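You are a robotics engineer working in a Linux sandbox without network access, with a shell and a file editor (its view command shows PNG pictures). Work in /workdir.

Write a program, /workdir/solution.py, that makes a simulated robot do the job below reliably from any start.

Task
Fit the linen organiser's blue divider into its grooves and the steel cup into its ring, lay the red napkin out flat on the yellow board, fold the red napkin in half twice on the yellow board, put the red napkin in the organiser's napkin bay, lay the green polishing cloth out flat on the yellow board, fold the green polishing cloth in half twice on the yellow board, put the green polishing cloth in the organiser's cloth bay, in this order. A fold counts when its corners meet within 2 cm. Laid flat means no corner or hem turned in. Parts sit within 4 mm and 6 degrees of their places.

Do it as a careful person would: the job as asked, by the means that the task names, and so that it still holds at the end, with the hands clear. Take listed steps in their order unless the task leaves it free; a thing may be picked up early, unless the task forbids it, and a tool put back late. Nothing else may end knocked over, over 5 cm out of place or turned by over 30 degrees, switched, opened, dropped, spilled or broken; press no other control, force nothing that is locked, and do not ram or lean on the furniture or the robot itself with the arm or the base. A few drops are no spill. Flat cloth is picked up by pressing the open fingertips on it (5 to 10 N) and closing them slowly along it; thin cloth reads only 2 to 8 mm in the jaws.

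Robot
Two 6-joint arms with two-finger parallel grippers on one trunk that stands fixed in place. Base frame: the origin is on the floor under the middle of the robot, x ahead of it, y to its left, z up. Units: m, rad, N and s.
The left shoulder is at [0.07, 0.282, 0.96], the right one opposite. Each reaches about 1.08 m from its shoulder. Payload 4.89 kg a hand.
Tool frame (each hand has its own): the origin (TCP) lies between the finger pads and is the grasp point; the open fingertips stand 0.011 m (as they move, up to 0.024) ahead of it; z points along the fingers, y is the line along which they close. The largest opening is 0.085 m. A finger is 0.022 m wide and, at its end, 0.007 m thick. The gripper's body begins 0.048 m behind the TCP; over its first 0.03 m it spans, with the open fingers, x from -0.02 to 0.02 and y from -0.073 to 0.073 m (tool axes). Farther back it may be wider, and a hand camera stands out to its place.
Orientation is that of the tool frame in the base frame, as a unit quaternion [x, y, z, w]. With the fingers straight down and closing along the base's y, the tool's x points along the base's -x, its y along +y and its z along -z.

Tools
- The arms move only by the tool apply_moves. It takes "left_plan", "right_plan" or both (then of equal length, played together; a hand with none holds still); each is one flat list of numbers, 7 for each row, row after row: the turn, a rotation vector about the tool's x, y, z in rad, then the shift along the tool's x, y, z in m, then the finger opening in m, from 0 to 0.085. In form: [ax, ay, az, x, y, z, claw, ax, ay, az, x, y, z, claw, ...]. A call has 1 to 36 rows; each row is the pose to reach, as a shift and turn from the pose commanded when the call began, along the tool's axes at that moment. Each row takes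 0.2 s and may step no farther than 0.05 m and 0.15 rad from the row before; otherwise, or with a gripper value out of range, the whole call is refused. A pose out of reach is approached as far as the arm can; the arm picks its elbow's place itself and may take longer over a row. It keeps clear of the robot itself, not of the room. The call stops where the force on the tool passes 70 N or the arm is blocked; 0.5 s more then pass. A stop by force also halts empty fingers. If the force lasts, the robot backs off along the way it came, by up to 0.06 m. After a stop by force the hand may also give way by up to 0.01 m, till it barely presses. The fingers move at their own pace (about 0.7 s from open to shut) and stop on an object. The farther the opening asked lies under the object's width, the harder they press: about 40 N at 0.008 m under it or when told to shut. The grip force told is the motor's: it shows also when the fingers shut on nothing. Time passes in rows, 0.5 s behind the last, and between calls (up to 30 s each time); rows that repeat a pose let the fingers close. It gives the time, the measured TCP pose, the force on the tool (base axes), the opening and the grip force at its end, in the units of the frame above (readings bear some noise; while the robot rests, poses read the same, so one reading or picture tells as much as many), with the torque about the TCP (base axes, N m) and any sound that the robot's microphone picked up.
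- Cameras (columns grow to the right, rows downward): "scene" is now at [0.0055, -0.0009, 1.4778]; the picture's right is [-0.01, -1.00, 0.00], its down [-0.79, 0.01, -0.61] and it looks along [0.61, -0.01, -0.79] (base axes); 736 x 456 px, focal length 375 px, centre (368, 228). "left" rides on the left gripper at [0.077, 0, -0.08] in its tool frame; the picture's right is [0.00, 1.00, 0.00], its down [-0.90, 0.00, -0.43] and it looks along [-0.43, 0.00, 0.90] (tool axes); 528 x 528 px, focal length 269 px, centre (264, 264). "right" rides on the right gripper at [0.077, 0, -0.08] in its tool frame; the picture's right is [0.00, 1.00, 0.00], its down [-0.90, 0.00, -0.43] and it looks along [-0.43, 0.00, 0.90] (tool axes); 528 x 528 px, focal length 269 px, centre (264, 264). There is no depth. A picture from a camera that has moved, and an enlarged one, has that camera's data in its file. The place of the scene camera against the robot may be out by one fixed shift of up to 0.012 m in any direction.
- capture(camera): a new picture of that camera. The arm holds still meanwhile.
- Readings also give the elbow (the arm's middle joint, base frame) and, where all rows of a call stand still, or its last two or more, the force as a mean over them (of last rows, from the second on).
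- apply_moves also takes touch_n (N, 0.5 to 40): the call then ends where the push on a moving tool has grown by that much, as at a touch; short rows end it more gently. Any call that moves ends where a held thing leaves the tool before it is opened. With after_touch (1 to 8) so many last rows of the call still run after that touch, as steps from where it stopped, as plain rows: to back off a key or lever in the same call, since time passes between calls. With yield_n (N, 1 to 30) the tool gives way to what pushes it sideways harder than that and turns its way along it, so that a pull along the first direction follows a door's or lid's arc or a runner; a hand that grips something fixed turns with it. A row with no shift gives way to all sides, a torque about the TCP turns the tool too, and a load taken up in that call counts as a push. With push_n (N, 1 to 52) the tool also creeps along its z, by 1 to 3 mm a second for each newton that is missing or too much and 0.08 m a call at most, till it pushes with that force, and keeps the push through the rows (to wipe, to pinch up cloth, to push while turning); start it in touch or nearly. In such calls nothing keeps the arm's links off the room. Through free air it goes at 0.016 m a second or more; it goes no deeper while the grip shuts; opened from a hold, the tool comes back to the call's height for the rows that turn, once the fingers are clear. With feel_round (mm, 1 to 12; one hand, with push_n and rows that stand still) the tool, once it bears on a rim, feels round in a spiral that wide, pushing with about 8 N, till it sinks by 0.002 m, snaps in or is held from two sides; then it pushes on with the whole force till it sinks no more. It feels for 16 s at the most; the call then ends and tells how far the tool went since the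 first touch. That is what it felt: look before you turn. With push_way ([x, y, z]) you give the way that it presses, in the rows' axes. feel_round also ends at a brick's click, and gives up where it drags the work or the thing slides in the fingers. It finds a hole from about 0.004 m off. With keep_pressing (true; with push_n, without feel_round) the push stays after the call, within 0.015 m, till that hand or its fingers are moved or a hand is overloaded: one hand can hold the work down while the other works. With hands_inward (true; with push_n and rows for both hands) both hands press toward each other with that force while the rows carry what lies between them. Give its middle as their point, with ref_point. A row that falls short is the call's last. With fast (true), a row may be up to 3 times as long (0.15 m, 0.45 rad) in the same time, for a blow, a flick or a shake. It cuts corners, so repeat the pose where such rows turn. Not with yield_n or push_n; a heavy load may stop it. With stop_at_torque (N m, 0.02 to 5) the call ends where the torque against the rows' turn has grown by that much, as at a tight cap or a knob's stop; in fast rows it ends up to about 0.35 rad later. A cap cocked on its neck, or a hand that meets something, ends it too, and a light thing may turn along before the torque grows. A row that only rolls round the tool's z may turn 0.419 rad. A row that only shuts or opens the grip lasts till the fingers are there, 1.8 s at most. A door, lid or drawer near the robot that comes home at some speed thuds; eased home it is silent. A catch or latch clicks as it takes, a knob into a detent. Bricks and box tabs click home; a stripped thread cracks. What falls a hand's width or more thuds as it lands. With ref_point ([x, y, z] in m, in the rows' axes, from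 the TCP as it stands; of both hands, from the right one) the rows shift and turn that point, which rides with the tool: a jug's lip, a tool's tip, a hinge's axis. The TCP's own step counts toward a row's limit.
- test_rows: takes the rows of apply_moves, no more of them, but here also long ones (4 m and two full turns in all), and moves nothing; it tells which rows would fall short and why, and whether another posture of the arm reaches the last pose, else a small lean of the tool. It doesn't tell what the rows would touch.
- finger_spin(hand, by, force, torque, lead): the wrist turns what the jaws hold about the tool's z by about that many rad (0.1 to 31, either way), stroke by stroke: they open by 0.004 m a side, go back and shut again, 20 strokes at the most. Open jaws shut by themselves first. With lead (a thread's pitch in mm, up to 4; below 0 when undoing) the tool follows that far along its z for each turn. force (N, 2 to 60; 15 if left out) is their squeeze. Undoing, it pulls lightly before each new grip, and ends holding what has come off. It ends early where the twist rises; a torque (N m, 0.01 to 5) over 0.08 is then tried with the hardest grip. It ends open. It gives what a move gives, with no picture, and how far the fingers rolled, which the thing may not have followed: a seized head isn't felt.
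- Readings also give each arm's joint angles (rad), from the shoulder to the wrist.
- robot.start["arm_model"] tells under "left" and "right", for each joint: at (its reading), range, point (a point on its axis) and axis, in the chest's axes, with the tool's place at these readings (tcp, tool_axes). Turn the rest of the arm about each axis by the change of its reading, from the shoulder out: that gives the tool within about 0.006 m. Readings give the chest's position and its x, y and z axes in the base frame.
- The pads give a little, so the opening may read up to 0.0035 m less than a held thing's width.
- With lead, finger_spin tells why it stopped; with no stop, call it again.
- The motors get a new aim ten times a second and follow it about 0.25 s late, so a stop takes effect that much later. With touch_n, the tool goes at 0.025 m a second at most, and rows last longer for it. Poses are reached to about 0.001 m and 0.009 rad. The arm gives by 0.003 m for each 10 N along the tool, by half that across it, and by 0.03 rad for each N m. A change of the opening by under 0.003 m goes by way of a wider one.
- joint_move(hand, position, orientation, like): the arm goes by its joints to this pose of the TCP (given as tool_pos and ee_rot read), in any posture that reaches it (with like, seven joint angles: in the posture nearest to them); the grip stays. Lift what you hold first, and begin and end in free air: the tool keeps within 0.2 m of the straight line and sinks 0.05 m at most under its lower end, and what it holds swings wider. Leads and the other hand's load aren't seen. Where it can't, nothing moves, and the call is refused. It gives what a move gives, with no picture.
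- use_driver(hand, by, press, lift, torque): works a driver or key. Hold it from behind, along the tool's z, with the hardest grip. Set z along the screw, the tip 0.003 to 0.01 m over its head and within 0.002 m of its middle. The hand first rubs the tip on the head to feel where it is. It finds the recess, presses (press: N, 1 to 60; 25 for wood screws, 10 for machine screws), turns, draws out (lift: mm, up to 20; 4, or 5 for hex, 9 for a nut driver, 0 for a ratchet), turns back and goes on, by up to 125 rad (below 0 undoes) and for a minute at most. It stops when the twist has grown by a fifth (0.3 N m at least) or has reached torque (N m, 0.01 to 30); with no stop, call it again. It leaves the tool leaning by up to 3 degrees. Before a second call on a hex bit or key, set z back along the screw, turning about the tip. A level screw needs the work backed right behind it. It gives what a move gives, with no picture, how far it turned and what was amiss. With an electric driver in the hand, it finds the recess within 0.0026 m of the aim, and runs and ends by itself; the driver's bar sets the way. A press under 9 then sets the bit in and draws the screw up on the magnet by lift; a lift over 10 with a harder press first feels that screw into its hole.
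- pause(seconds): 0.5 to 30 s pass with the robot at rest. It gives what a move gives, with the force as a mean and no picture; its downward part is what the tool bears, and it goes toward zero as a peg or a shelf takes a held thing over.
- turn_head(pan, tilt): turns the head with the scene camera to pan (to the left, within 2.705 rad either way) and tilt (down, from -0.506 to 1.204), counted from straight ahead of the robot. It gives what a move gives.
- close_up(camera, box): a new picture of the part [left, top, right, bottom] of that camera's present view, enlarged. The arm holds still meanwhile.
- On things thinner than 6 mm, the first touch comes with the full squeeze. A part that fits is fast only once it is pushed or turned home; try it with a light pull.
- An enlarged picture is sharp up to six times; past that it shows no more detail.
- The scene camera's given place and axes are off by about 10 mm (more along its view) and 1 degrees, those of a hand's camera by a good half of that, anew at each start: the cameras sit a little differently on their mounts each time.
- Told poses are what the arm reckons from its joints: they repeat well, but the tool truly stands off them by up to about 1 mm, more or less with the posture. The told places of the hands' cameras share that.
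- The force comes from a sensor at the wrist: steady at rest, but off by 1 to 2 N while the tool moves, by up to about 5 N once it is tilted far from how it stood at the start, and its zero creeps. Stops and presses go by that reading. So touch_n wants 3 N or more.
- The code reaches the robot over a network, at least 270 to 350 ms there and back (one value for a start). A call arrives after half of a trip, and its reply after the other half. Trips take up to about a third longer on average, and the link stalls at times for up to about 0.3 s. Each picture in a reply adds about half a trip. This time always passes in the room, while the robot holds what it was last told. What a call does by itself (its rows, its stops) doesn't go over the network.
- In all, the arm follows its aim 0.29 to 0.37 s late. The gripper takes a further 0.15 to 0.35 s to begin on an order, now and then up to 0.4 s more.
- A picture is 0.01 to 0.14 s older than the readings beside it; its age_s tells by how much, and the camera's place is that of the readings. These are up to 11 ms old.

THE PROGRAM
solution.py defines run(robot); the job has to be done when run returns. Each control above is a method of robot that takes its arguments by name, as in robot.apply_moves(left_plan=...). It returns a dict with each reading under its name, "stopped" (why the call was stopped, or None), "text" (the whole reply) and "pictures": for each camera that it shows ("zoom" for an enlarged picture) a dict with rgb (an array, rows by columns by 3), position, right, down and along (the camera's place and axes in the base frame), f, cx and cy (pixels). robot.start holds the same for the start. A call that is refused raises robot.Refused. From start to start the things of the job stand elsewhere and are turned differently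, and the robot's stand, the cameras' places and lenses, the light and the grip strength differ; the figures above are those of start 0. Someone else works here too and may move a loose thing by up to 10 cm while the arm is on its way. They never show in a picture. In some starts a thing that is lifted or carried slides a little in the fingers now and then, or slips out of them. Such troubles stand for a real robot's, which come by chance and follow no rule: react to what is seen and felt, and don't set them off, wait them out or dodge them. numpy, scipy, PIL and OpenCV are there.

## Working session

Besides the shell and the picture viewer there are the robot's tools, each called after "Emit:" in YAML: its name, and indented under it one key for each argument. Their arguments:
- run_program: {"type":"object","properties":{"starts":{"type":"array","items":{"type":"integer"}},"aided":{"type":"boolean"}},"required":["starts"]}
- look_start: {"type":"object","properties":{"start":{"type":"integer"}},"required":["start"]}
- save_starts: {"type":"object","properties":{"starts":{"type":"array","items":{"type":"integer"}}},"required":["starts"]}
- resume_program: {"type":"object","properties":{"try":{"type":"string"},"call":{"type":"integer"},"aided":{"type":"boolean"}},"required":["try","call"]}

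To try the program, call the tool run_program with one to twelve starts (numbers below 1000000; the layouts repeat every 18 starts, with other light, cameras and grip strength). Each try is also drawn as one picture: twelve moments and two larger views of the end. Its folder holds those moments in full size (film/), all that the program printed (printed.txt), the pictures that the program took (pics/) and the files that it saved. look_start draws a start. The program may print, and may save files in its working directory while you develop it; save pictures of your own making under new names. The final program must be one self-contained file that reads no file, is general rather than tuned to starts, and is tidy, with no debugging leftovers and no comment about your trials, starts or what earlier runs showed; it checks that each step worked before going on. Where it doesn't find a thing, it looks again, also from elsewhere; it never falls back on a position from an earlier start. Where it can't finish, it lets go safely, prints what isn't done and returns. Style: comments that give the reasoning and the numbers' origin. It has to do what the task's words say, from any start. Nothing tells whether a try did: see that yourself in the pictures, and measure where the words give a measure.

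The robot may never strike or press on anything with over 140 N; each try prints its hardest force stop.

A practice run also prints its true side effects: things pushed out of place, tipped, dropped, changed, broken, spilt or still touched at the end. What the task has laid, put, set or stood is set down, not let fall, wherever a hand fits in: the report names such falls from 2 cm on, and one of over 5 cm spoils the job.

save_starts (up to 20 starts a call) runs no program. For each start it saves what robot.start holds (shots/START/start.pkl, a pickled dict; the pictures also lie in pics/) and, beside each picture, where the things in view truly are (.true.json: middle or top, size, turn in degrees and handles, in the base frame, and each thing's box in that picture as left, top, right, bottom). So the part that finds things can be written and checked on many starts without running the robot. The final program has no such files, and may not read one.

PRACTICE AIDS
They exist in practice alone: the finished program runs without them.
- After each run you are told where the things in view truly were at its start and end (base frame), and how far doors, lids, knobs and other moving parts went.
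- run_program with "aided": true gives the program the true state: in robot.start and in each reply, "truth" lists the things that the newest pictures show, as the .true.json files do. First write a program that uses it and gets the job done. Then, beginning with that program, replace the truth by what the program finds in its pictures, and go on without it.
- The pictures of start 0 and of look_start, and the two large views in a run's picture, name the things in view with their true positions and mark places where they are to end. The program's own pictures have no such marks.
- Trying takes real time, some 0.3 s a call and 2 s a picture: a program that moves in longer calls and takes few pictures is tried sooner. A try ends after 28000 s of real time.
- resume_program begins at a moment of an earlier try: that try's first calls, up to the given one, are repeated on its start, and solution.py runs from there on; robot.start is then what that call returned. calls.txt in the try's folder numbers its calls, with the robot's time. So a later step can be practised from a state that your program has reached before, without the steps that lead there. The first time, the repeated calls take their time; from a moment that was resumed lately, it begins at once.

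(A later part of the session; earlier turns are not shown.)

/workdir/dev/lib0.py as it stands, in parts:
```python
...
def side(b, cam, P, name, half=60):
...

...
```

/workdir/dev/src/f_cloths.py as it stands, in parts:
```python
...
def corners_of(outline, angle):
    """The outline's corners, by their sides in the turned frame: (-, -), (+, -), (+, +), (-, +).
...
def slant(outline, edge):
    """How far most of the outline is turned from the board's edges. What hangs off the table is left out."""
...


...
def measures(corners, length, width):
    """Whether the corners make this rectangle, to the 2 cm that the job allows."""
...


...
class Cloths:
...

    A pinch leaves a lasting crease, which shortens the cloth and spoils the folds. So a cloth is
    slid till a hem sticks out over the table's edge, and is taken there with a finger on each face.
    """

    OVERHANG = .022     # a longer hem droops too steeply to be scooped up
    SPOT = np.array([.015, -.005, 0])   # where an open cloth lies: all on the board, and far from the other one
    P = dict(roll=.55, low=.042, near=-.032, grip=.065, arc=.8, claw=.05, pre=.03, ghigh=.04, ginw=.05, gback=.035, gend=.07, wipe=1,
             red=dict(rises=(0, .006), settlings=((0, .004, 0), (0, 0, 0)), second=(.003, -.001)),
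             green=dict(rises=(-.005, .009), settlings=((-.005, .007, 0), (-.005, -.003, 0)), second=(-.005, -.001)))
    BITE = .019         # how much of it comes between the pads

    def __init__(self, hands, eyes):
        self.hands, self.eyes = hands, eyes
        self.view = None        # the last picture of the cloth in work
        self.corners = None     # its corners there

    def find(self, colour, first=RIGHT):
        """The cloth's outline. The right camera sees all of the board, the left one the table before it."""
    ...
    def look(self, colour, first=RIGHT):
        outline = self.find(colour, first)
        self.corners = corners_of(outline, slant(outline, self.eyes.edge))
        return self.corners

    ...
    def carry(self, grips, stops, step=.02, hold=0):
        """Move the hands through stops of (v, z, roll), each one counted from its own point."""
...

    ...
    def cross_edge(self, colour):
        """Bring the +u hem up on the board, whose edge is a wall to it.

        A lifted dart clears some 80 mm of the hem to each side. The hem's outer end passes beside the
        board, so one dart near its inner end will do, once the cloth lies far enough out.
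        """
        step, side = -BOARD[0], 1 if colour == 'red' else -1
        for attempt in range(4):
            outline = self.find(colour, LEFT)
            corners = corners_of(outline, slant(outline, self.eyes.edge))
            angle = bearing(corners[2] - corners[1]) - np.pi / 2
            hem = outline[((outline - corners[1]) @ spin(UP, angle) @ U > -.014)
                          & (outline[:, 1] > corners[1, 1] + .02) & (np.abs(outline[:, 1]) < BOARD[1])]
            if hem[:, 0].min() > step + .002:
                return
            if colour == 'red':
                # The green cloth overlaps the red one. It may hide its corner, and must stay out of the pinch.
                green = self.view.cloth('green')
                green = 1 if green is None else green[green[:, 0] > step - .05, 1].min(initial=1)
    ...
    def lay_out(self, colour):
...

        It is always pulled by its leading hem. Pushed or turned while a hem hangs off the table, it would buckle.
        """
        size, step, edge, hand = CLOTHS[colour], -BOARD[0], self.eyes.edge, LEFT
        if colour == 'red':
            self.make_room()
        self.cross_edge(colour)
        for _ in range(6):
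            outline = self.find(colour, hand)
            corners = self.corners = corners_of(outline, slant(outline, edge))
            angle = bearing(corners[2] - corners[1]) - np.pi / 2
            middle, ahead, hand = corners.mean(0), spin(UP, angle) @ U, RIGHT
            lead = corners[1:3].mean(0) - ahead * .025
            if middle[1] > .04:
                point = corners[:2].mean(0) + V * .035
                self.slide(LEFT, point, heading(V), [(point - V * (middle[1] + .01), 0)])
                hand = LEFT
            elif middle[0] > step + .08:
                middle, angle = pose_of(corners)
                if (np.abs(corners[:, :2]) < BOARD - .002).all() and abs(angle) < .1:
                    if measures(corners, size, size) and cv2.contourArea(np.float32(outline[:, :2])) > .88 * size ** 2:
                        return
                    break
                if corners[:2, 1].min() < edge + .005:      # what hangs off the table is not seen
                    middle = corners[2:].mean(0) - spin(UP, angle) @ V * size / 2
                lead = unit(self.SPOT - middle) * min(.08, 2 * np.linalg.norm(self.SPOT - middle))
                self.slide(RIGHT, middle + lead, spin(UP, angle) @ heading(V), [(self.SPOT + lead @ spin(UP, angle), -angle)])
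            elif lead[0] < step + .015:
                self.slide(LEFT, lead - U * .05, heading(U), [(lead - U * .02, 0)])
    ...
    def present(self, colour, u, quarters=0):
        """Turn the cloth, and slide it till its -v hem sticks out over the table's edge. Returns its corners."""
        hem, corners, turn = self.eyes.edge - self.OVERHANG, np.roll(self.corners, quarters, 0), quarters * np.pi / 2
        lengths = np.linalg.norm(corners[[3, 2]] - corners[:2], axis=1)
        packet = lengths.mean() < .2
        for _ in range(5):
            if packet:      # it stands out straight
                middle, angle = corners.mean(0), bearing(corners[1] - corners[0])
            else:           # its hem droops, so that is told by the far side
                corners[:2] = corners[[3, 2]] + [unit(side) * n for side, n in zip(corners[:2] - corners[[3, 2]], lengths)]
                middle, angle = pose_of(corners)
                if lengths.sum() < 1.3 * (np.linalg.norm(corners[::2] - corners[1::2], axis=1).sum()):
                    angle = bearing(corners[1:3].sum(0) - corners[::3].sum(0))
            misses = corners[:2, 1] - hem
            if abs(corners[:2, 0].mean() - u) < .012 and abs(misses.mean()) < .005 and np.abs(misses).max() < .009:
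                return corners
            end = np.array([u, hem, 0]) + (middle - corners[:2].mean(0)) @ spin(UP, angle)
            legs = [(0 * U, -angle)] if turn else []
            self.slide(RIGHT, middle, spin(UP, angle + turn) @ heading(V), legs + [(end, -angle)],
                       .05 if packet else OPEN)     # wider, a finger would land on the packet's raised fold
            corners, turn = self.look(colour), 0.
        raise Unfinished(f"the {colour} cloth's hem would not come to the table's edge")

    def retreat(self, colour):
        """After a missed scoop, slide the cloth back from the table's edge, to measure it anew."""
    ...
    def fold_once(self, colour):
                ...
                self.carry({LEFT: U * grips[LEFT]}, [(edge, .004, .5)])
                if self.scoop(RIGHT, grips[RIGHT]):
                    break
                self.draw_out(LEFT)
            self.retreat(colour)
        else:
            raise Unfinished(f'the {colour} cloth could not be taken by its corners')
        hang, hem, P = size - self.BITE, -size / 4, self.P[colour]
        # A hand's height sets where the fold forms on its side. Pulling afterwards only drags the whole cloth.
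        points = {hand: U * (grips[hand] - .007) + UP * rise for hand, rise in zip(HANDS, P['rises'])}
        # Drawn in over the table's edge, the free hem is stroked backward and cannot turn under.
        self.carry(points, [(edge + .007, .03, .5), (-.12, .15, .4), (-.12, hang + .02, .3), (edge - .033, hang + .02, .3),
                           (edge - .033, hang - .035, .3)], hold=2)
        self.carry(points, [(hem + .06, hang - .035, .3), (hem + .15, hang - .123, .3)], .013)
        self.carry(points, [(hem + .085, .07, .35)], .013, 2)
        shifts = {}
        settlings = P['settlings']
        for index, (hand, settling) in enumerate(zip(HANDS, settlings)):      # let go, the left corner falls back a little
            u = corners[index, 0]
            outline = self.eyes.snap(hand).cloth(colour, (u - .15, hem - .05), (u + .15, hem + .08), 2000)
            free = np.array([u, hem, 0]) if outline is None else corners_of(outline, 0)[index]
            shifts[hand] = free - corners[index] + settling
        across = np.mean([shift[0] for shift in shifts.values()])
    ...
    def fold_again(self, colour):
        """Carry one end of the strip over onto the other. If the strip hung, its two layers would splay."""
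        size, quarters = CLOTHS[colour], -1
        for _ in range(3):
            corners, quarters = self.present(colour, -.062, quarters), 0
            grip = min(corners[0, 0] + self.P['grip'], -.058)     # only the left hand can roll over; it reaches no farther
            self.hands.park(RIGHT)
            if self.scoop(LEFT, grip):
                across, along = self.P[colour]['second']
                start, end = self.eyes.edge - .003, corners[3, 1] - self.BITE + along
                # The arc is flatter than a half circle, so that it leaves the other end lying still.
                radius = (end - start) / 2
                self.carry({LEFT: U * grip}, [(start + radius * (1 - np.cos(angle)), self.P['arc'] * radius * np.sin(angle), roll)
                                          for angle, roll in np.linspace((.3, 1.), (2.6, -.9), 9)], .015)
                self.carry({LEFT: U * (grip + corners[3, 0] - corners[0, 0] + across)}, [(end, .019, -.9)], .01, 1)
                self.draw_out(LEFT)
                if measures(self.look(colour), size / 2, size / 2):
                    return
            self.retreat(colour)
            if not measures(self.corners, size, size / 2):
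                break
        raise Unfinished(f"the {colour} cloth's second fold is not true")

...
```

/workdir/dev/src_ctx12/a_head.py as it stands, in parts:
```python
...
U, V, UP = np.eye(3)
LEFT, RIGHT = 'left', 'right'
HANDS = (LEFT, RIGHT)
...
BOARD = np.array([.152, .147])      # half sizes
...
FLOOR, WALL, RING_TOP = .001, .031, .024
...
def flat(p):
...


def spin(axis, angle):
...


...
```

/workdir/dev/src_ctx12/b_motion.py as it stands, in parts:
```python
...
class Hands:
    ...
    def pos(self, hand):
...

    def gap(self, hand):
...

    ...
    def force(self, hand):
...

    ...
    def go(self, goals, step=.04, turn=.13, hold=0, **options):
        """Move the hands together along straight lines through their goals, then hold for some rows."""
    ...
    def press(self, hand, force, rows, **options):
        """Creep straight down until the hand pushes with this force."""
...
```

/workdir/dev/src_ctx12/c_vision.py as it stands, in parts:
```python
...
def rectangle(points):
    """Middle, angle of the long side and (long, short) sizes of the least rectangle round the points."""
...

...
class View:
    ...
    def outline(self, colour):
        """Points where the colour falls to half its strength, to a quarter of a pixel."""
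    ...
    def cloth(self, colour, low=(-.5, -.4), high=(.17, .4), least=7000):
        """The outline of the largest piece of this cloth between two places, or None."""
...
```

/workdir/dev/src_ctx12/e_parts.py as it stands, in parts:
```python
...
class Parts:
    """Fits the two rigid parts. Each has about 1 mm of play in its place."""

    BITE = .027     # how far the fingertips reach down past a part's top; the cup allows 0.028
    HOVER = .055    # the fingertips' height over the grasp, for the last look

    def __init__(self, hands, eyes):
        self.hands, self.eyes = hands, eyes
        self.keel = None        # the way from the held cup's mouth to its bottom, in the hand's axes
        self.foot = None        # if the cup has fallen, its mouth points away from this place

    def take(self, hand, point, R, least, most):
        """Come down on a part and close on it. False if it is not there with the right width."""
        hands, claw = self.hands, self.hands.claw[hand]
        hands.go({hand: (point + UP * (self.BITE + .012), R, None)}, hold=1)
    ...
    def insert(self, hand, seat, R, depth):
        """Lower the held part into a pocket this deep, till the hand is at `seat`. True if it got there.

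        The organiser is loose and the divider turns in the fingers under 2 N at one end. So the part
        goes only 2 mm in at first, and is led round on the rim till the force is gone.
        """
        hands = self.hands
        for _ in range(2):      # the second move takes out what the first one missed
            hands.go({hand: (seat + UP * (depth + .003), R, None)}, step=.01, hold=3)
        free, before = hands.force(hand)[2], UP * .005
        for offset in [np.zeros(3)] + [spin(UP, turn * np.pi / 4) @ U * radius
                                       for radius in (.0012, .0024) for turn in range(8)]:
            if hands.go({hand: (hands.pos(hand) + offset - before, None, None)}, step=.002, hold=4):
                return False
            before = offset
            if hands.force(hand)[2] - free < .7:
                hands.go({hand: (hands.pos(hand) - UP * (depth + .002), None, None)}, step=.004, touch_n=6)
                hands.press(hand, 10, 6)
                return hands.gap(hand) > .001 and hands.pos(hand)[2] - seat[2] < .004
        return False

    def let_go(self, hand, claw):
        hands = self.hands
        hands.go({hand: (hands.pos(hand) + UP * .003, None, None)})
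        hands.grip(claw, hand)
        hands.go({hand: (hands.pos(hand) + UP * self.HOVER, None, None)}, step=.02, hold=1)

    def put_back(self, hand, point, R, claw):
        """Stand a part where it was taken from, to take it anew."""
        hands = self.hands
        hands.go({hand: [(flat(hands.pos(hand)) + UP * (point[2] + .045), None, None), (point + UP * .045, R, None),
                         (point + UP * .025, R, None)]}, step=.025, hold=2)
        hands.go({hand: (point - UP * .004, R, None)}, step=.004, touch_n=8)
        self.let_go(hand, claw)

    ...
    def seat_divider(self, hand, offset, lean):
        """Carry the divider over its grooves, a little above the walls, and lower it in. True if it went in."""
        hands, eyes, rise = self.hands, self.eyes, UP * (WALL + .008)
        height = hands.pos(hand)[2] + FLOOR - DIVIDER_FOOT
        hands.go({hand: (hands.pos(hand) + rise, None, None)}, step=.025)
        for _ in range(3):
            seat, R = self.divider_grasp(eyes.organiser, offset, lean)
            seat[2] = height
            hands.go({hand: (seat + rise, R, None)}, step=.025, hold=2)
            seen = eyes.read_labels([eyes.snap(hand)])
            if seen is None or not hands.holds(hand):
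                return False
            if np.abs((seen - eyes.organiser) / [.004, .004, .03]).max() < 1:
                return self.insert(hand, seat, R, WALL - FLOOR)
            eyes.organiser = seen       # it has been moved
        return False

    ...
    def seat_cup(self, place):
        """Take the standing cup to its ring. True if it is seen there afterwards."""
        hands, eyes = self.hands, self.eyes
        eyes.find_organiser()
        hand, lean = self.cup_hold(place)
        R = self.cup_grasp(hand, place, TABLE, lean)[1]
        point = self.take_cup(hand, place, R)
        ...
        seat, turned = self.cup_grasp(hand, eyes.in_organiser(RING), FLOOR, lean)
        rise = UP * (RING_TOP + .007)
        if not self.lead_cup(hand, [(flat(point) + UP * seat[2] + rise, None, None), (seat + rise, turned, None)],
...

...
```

View /tmp/m.png

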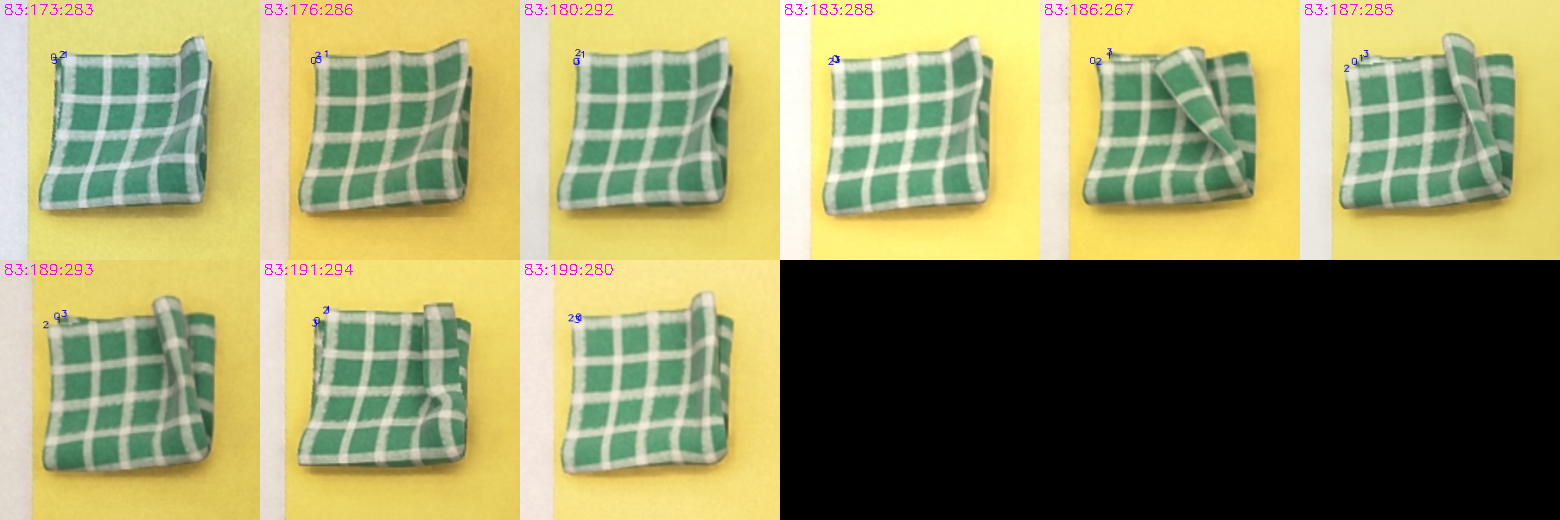

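```bash
cd /workdir/dev; python3 - <<'E'
s=open('src/f_cloths.py').read()
def rep(a,b):
    global s
    assert s.count(a)==1,a
    s=s.replace(a,b)
rep('''        # A hand's height sets where the fold forms on its side. Pulling afterwards only drags the whole cloth.
        points = {hand: U * (grips[hand] - .007) + UP * rise for hand, rise in zip(HANDS, P['rises'])}
''','''        points = {hand: U * (u - .007) for hand, u in grips.items()}       # its corners are to lie well on the yellow
''')
rep('''        self.carry(points, [(hem + .06, hang - .035, .3), (hem + .15, hang - .123, .3)], .013)
        self.carry(points, [(hem + .085, .07, .35)], .013, 2)''','''        self.carry(points, [(hem + .06, hang - .035, .3), (hem + .15, hang - .123, .3)], .013)
        self.carry(points, [(hem + .085, .07, .35)], .013, 2)''')
rep('''red=dict(rises=(0, .006), settlings=((0, .004, 0), (0, 0, 0))''','''red=dict(settlings=((-.001, .001, 0), (-.001, .001, 0))''')
rep('''green=dict(rises=(-.005, .009), settlings=((-.005, .007, 0), (-.005, -.003, 0)), second=(-.005, -.001))''','''green=dict(settlings=((-.005, -.001, 0), (-.005, -.001, 0)), second=(-.002, -.001))''')
rep('''        self.corners = None     # its corners there
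''','''        self.outline = None     # its outline there
        self.corners = None     # and its corners
''')
rep('''        outline = self.find(colour, first)
        self.corners = corners_of(outline, slant(outline, self.eyes.edge))
        return self.corners''','''        self.outline = self.find(colour, first)
        self.corners = corners_of(self.outline, slant(self.outline, self.eyes.edge))
        return self.corners''')
rep('''            outline = self.find(colour, LEFT)
            corners = corners_of(outline, slant(outline, self.eyes.edge))
''','''            corners, outline = self.look(colour, LEFT), self.outline
''')
rep('''            outline = self.find(colour, hand)
            corners = self.corners = corners_of(outline, slant(outline, edge))
''','''            corners = self.look(colour, hand)
''')
rep('''cv2.contourArea(np.float32(outline[:, :2]))''','''cv2.contourArea(np.float32(self.outline[:, :2]))''')
rep('''            corners, quarters = self.present(colour, -.062, quarters), 0
            grip = min(corners[0, 0] + self.P['grip'], -.058)     # only the left hand can roll over; it reaches no farther
''','''            corners, quarters = self.present(colour, -.066, quarters), 0
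            # Held off its middle, the end droops to one side and stays curled. Only the left hand
            # can roll over, and it reaches no farther than u = -0.058.
            grip = min(corners[:2, 0].mean() + .003, -.058)
            near = self.outline[np.abs(self.outline[:, 1] + BOARD[1] - .009) < .005, 0].min()
''')
rep('''                start, end = self.eyes.edge - .003, corners[3, 1] - self.BITE + along
''','''                start = self.eyes.edge - .003
                end = corners[3, 1] - (start - corners[0, 1]) + along
''')
rep('''U * (grip + corners[3, 0] - corners[0, 0] + across)''','''U * (grip + corners[3, 0] - near + across)''')
rep('''                if measures(self.look(colour), size / 2, size / 2):
                    return
''','''                self.look(colour)
                if np.abs(rectangle(self.outline)[2] - size / 2 - .01).max() < .028:      # its height enlarges it
                    return
''')
open('src/f_cloths.py','w').write(s)

s=open('src/e_parts.py').read()
rep('''    HOVER = .055    # the fingertips' height over the grasp, for the last look
''','''    HOVER = .055    # the fingertips' height over the grasp, for the last look
    SAG = .021      # how far a part may slide down in the fingers before it is lost
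''')
a=s.index("        The organiser is loose and the divider turns"); b=s.index("    def let_go(")
s=s[:a]+'''        The organiser is loose, and the divider turns in the fingers under 2 N at one end. Only a hand at
        rest feels so little. So the part sinks by steps of 3 mm, and on the rim it is led round till the force is gone.
        """
        hands = self.hands
        aim = seat + UP * (depth + self.SAG)
        for _ in range(2):      # the second move takes out what the first one missed
            hands.go({hand: (aim, R, None)}, step=.01, hold=3)
        free, tried = hands.force(hand)[2], np.zeros(3)
        offsets = [spin(UP, turn * np.pi / 4) @ U * radius for radius in (.0012, .0024) for turn in range(8)]
        while hands.force(hand)[2] - free > .7 or aim[2] > seat[2] + depth - .002:
            if hands.force(hand)[2] - free <= .7:
                aim = aim - UP * .003
            elif offsets:
                tried = offsets.pop(0)
            else:
                return False
            if hands.go({hand: (aim + tried, R, None)}, step=.002, hold=4):
                return False
        hands.go({hand: (seat + tried - UP * .004, None, None)}, step=.004, touch_n=6)
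        hands.press(hand, 10, 6)
        return hands.gap(hand) > .001 and hands.pos(hand)[2] - seat[2] < self.SAG

'''+s[b:]
rep('''        hands.go({hand: [(flat(hands.pos(hand)) + UP * (point[2] + .045), None, None), (point + UP * .045, R, None),
                         (point + UP * .025, R, None)]}, step=.025, hold=2)''','''        hands.go({hand: [(flat(hands.pos(hand)) + UP * (point[2] + self.HOVER), None, None),
                         (point + UP * self.HOVER, R, None), (point + UP * .035, R, None)]}, step=.025, hold=2)''')
rep('''UP * (WALL + .008)''','''UP * (WALL + self.SAG)''')
rep('''rise = UP * (RING_TOP + .007)''','''rise = UP * (RING_TOP + self.SAG)''')
open('src/e_parts.py','w').write(s)
E
grep -n "def insert" -A28 src/e_parts.py
```

```text
28:    def insert(self, hand, seat, R, depth):
29-        """Lower the held part into a pocket this deep, till the hand is at `seat`. True if it got there.
30-
31-        The organiser is loose, and the divider turns in the fingers under 2 N at one end. Only a hand at
32-        rest feels so little. So the part sinks by steps of 3 mm, and on the rim it is led round till the force is gone.
33-        """
34-        hands = self.hands
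35-        aim = seat + UP * (depth + self.SAG)
36-        for _ in range(2):      # the second move takes out what the first one missed
37-            hands.go({hand: (aim, R, None)}, step=.01, hold=3)
38-        free, tried = hands.force(hand)[2], np.zeros(3)
39-        offsets = [spin(UP, turn * np.pi / 4) @ U * radius for radius in (.0012, .0024) for turn in range(8)]
40-        while hands.force(hand)[2] - free > .7 or aim[2] > seat[2] + depth - .002:
41-            if hands.force(hand)[2] - free <= .7:
42-                aim = aim - UP * .003
43-            elif offsets:
44-                tried = offsets.pop(0)
45-            else:
46-                return False
47-            if hands.go({hand: (aim + tried, R, None)}, step=.002, hold=4):
48-                return False
49-        hands.go({hand: (seat + tried - UP * .004, None, None)}, step=.004, touch_n=6)
50-        hands.press(hand, 10, 6)
51-        return hands.gap(hand) > .001 and hands.pos(hand)[2] - seat[2] < self.SAG
52-
53-    def let_go(self, hand, claw):
54-        hands = self.hands
55-        hands.go({hand: (hands.pos(hand) + UP * .003, None, None)})
56-        hands.grip(claw, hand)
```

```bash
cd /workdir/dev; ls; wc -l src/*; cat mk.sh; cat src/a_head.py src/b_motion.py
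```

```text
both.py
cal0.py
cal1.py
cal2.py
colours.py
crop.py
dbg.py
e1.py
e10.py
e11.py
e12.py
e2.py
e3.py
e4.py
e5.py
e6.py
e7.py
e8.py
e9.py
f1.py
f2.py
f2b.py
hooks.py
hp.py
hp2.py
hp3.py
kin.py
last.sh
lib0.py
lib1.py
lv.sh
lvn.sh
mk.sh
mont.py
nv.py
old_cloths.py
pk.py
plan.py
pv.py
queue
r1.py
reach.py
res.sh
src
src_ctx10
src_ctx11
src_ctx12
src_ctx7
src_ctx8
src_ctx9
st.py
state
sum.py
t1.py
t2.py
t3.py
tab.py
tcal.py
tly.py
tst.py
tv1.py
tv2.py
tv3.py
tv4.py
use.sh
x0.py
x1.py
x10.py
x11.py
x12.py
x13.py
x14.py
x15.py
x16.py
x17.py
x18.py
x2.py
x20.py
x21.py
x22.py
x23.py
x24.py
x25.py
x26.py
x27.py
x3.py
x4.py
x5.py
x6.py
x7.py
x8.py
x9.py
   90 src/a_head.py
  175 src/b_motion.py
  229 src/c_vision.py
  149 src/d_eyes.py
  286 src/e_parts.py
  381 src/f_cloths.py
   33 src/g_run.py
 1343 total
#!/bin/bash
cd /workdir/dev; cat src/[a-x]_*.py "$@" > ../solution.py; python3 -m py_compile ../solution.py && echo ok
"""Stock the linen organiser: fit the divider and the cup, then fold and stow both cloths.

All places are in the board frame. Its origin is the middle of the yellow board's top, u points to
the organiser, v runs from the napkin bay to the cloth bay, and z is up. A hand's pose is the point
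where its shut fingertips meet, with the tool's axes as the columns of a matrix.
"""
from functools import partial

import cv2
import numpy as np
from scipy.spatial.transform import Rotation

U, V, UP = np.eye(3)
LEFT, RIGHT = 'left', 'right'
HANDS = (LEFT, RIGHT)

# The things' own measures (m).
BOARD = np.array([.152, .147])      # half sizes
TABLE = -.004                       # the board is 4 mm thick
LABEL = np.array([.060, .022])      # half sizes of the label on each bay's floor
DIVIDER = np.array([.0825, .0025, .0275])   # half sizes
DIVIDER_FOOT = .002                 # its lower edge while it stands in its rest
CUP_RADIUS, CUP_HEIGHT = .025, .070
CLOTHS = {'red': .25, 'green': .26}         # both are squares
# The organiser, measured from the middle between its grooves.
FLOOR, WALL, RING_TOP = .001, .031, .024
LABELS = {'red': -.090 * V, 'green': .090 * V}
BAYS = {'red': -.087 * V, 'green': .087 * V}
RING = np.array([-.1172, .1440, 0])

# The gripper (m).
OPEN = .085
FINGER = .007                       # a finger's thickness at its end
TIP = .024                          # the shut fingertips, ahead of the TCP
CAMERA = np.array([.077, 0, -.080 - TIP])   # the hand camera, from the shut fingertips
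WRIST = .266                        # the wrist, behind the shut fingertips


class Unfinished(Exception):
    """A step could not be done, in spite of its retries."""


def unit(v):
    return np.asarray(v, float) / np.linalg.norm(v)


def flat(p):
    return np.array([p[0], p[1], 0.])


def spin(axis, angle):
    return Rotation.from_rotvec(unit(axis) * angle).as_matrix()


def bearing(v):
    return float(np.arctan2(v[1], v[0]))


def wrap(angle, period=2 * np.pi):
    return (angle + period / 2) % period - period / 2


def heading(way, lean=0.):
    """Tool axes with the fingers down, closing across `way`, and the camera looking along it.

    A positive lean swings the fingers toward `way`.
    """
    x = -unit(flat(way))
    return np.column_stack([x, np.cross(-UP, x), -UP]) @ spin(-V, lean)


def ground(point):
    """The height of what lies under a point: the board or the table."""
    return 0. if (np.abs(point[:2]) < BOARD).all() else TABLE


def fit(residuals, guess, spread, gates):
    """Gauss-Newton fit that trusts `guess` within `spread`. Residuals that are nan or over a gate are ignored."""
    guess, spread = np.array(guess, float), np.array(spread, float)
    x = guess.copy()
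    for gate in gates:
        r = residuals(x)
        slopes = np.nan_to_num(np.column_stack([(residuals(x + step * 1e-3) - r) * 1e3 for step in np.diag(spread)]))
        r = np.nan_to_num(r, nan=gate)
        weights = np.clip(1 - (r / gate) ** 2, 0, 1) ** 2 / gate ** 2
        x = x - spread * np.linalg.solve(slopes.T @ (slopes * weights[:, None]) + np.eye(len(x)),
                                         slopes.T @ (weights * r) + (x - guess) / spread)
    return x


# ---------------------------------------------------------------- moving

class Arm:
    """One arm's kinematics in the base frame, from the model that the robot gives at the start."""

    def __init__(self, model, chest, chest_axes):
        live = [i for i, axis in enumerate(model['axis']) if np.any(axis)]
        self.rest = np.array(model['at'])[live]
        self.limits = np.array(model['range'])[live]
        self.points = np.array(model['point'])[live] @ chest_axes + chest
        self.axes = np.array([unit(model['axis'][i]) for i in live]) @ chest_axes
        self.tcp = np.array(model['tcp']) @ chest_axes + chest
        self.tool = (np.array(model['tool_axes']) @ chest_axes).T

    def forward(self, angles):
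        R, shift, points, axes = np.eye(3), np.zeros(3), [], []
        turns = Rotation.from_rotvec(self.axes * (angles - self.rest)[:, None]).as_matrix()
        for turn, point, axis in zip(turns, self.points, self.axes):
            points.append(R @ point + shift)
            axes.append(R @ axis)
            shift = shift + R @ (point - turn @ point)
            R = R @ turn
        return R @ self.tcp + shift, R @ self.tool, np.array(points), np.array(axes)

    def reaches(self, tcp, R):
        """Whether the pose has a posture with the elbow still bent and no joint at its stop."""
        angles = self.rest.copy()
        for _ in range(30):
            at, turned, points, axes = self.forward(angles)
            error = np.r_[tcp - at, Rotation.from_matrix(R @ turned.T).as_rotvec() * .3]
            if np.linalg.norm(error) < 3e-4:
                angles[5] = wrap(angles[5])
                slack = min((angles - self.limits[:, 0]).min(), (self.limits[:, 1] - angles).min())
                return angles[2] > .25 and slack > .05
            J = np.c_[np.cross(axes, at - points), axes * .3].T
            step = J.T @ np.linalg.solve(J @ J.T + 1e-4 * np.eye(6), error)
            angles += step * min(1, .5 / np.abs(step).max())
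            angles[2] = max(angles[2], .02)
        return False


class Hands:
    """Both arms, moved in the board frame. A goal is (point, axes, opening); None keeps a part."""

    PARKS = {LEFT: (np.array([-.40, .10, .19]), heading(U)), RIGHT: (np.array([.08, -.30, .19]), heading(V))}
    CLEAR = .10     # fingertips this high pass over everything on the work table

    def __init__(self, robot):
        self.robot = robot
        self.last = dict(robot.start)
        self.origin, self.axes = np.zeros(3), np.eye(3)
        self.offset = {hand: np.zeros(3) for hand in HANDS}     # where a tool truly stands, from its reading
        chest = np.array(self.last['chest position']), np.array(self.last['chest axes'])
        self.arms = {hand: Arm(self.last['arm_model'][hand], *chest) for hand in HANDS}
        self.claw = {hand: min(OPEN, self.gap(hand)) for hand in HANDS}

    def call(self, control, **arguments):
        reply = getattr(self.robot, control)(**arguments)
        self.last.update(reply)
        return reply

    def local(self, point):
        return (np.array(point) - self.origin) @ self.axes

    def rot(self, hand):
        return self.axes.T @ Rotation.from_quat(self.last[hand + '_ee_rot']).as_matrix()

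    def pos(self, hand):
        return self.local(self.last[hand + '_tool_pos']) + self.offset[hand] + self.rot(hand)[:, 2] * TIP

    def gap(self, hand):
        return self.last[hand + '_finger_gap']

    def holds(self, hand):
        """Shut on nothing, the fingers read 0; one layer of cloth reads 1.5 mm."""
        return self.claw[hand] == 0 and self.gap(hand) > .0005

    def force(self, hand):
        return np.array(self.last[hand + '_ft_force']) @ self.axes

    def reaches(self, hand, point, R):
        return self.arms[hand].reaches(self.origin + self.axes @ (point - R[:, 2] * TIP), self.axes @ R)

    def outward(self, hand, point):
        """The level way from the arm's first joint to the point."""
        return flat(point - self.local(self.arms[hand].points[0]))

    def down(self, hand):
        """Straight down, in the hand's axes."""
        return [float(x) for x in -self.rot(hand)[2]]

    def play(self, paths, **options):
        """Run each hand's list of goals as rows. Returns why it stopped early, or None."""
        count = max(map(len, paths.values()))
        for first in range(0, count, 36):
            plans = {}
            for hand, path in paths.items():
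                if first and np.linalg.norm(path[min(first, len(path)) - 1][0] - self.pos(hand)) > .03:
                    return 'out of reach'
                R0 = self.rot(hand)
                tcp = self.pos(hand) - R0[:, 2] * TIP
                rows = []
                for point, R, claw in (path + path[-1:] * (count - len(path)))[first:first + 36]:
                    rows += [*Rotation.from_matrix(R0.T @ R).as_rotvec(), *(point - R[:, 2] * TIP - tcp) @ R0, claw]
                    self.claw[hand] = claw
                plans[hand + '_plan'] = [float(x) for x in rows]
            stopped = self.call('apply_moves', **plans, **options)['stopped']
            if stopped:
                return stopped
        return None

    def split(self, hand, point, R):
        """The tool's axes as a heading angle and a tilt vector.

        The wrist cannot roll through the heading that faces the arm's own base, so the angle is
        counted from the opposite one. The wrist stands 0.127 m beside the plane of the arm.
        """
        hinge = np.cross(-UP, R[:, 2])
        sine = np.linalg.norm(hinge)
        tilt = hinge / max(sine, 1e-9) * np.arctan2(sine, -R[2, 2])
        way = -(Rotation.from_rotvec(-tilt).as_matrix() @ R)[:, 0]
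        out = self.outward(hand, point - R[:, 2] * WRIST)
        middle = bearing(out) + (1 if hand == LEFT else -1) * np.arcsin(.127 / np.linalg.norm(out))
        return np.r_[middle + wrap(bearing(way) - middle), tilt]

    def go(self, goals, step=.04, turn=.13, hold=0, **options):
        """Move the hands together along straight lines through their goals, then hold for some rows."""
        goals = {hand: goal if isinstance(goal, list) else [goal] for hand, goal in goals.items()}
        paths = {hand: [(self.pos(hand), self.rot(hand), self.claw[hand])] for hand in goals}
        for leg in range(max(map(len, goals.values()))):
            legs, rows = {}, 1
            for hand, goal in goals.items():
                a = paths[hand][-1]
                b = [old if new is None else new for old, new in zip(a, goal[min(leg, len(goal) - 1)])]
                start = self.split(hand, *a[:2])
                change = self.split(hand, *b[:2]) - start
                angle = np.linalg.norm(change)
                rows = max(rows, (np.linalg.norm(b[0] - a[0]) + TIP * angle) / step, angle / turn)
                legs[hand] = a[0], b[0] - a[0], start, change, b[2]
            rows = int(np.ceil(rows))
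            for hand, (point, shift, start, change, claw) in legs.items():
                for part in np.arange(1, rows + 1) / rows:
                    angle, *tilt = start + change * part
                    R = Rotation.from_rotvec(tilt).as_matrix() @ heading([np.cos(angle), np.sin(angle)])
                    paths[hand].append((point + shift * part, R, claw))
        return self.play({hand: path[1:] + path[-1:] * hold for hand, path in paths.items()}, **options)

    def travel(self, goals, hold=1):
        """Go up, across and down to each hand's goal."""
        def raised(point):
            return flat(point) + UP * max(point[2], self.CLEAR)
        for inward in (0, .03):     # a stretched arm can rise only if it also draws in
            starts = {hand: self.pos(hand) - unit(self.outward(hand, self.pos(hand))) * inward for hand in goals}
            stopped = self.go({hand: [(raised(starts[hand]), None, None), (raised(point), R, claw), (point, R, claw)]
                               for hand, (point, R, claw) in goals.items()}, step=.045, hold=hold)
            if stopped and stopped != 'out of reach' and 'left the tool' not in stopped:
                raise Unfinished('an arm was stopped on its way: ' + stopped)
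            if all(np.linalg.norm(self.pos(hand) - goal[0]) < .03 for hand, goal in goals.items()):
                return

    def park(self, *hands):
        away = [hand for hand in hands if np.linalg.norm(self.pos(hand) - self.PARKS[hand][0]) > .02]
        if away:
            self.travel({hand: (*self.PARKS[hand], OPEN) for hand in away}, hold=0)

    def grip(self, claw, *hands):
        self.claw.update({hand: claw for hand in hands})
        self.call('apply_moves', **{hand + '_plan': [0.] * 6 + [float(claw)] for hand in hands})

    def press(self, hand, force, rows, **options):
        """Creep straight down until the hand pushes with this force."""
        return self.play({hand: [(self.pos(hand), self.rot(hand), self.claw[hand])] * rows},
                         push_n=force, push_way=self.down(hand), **options)
```

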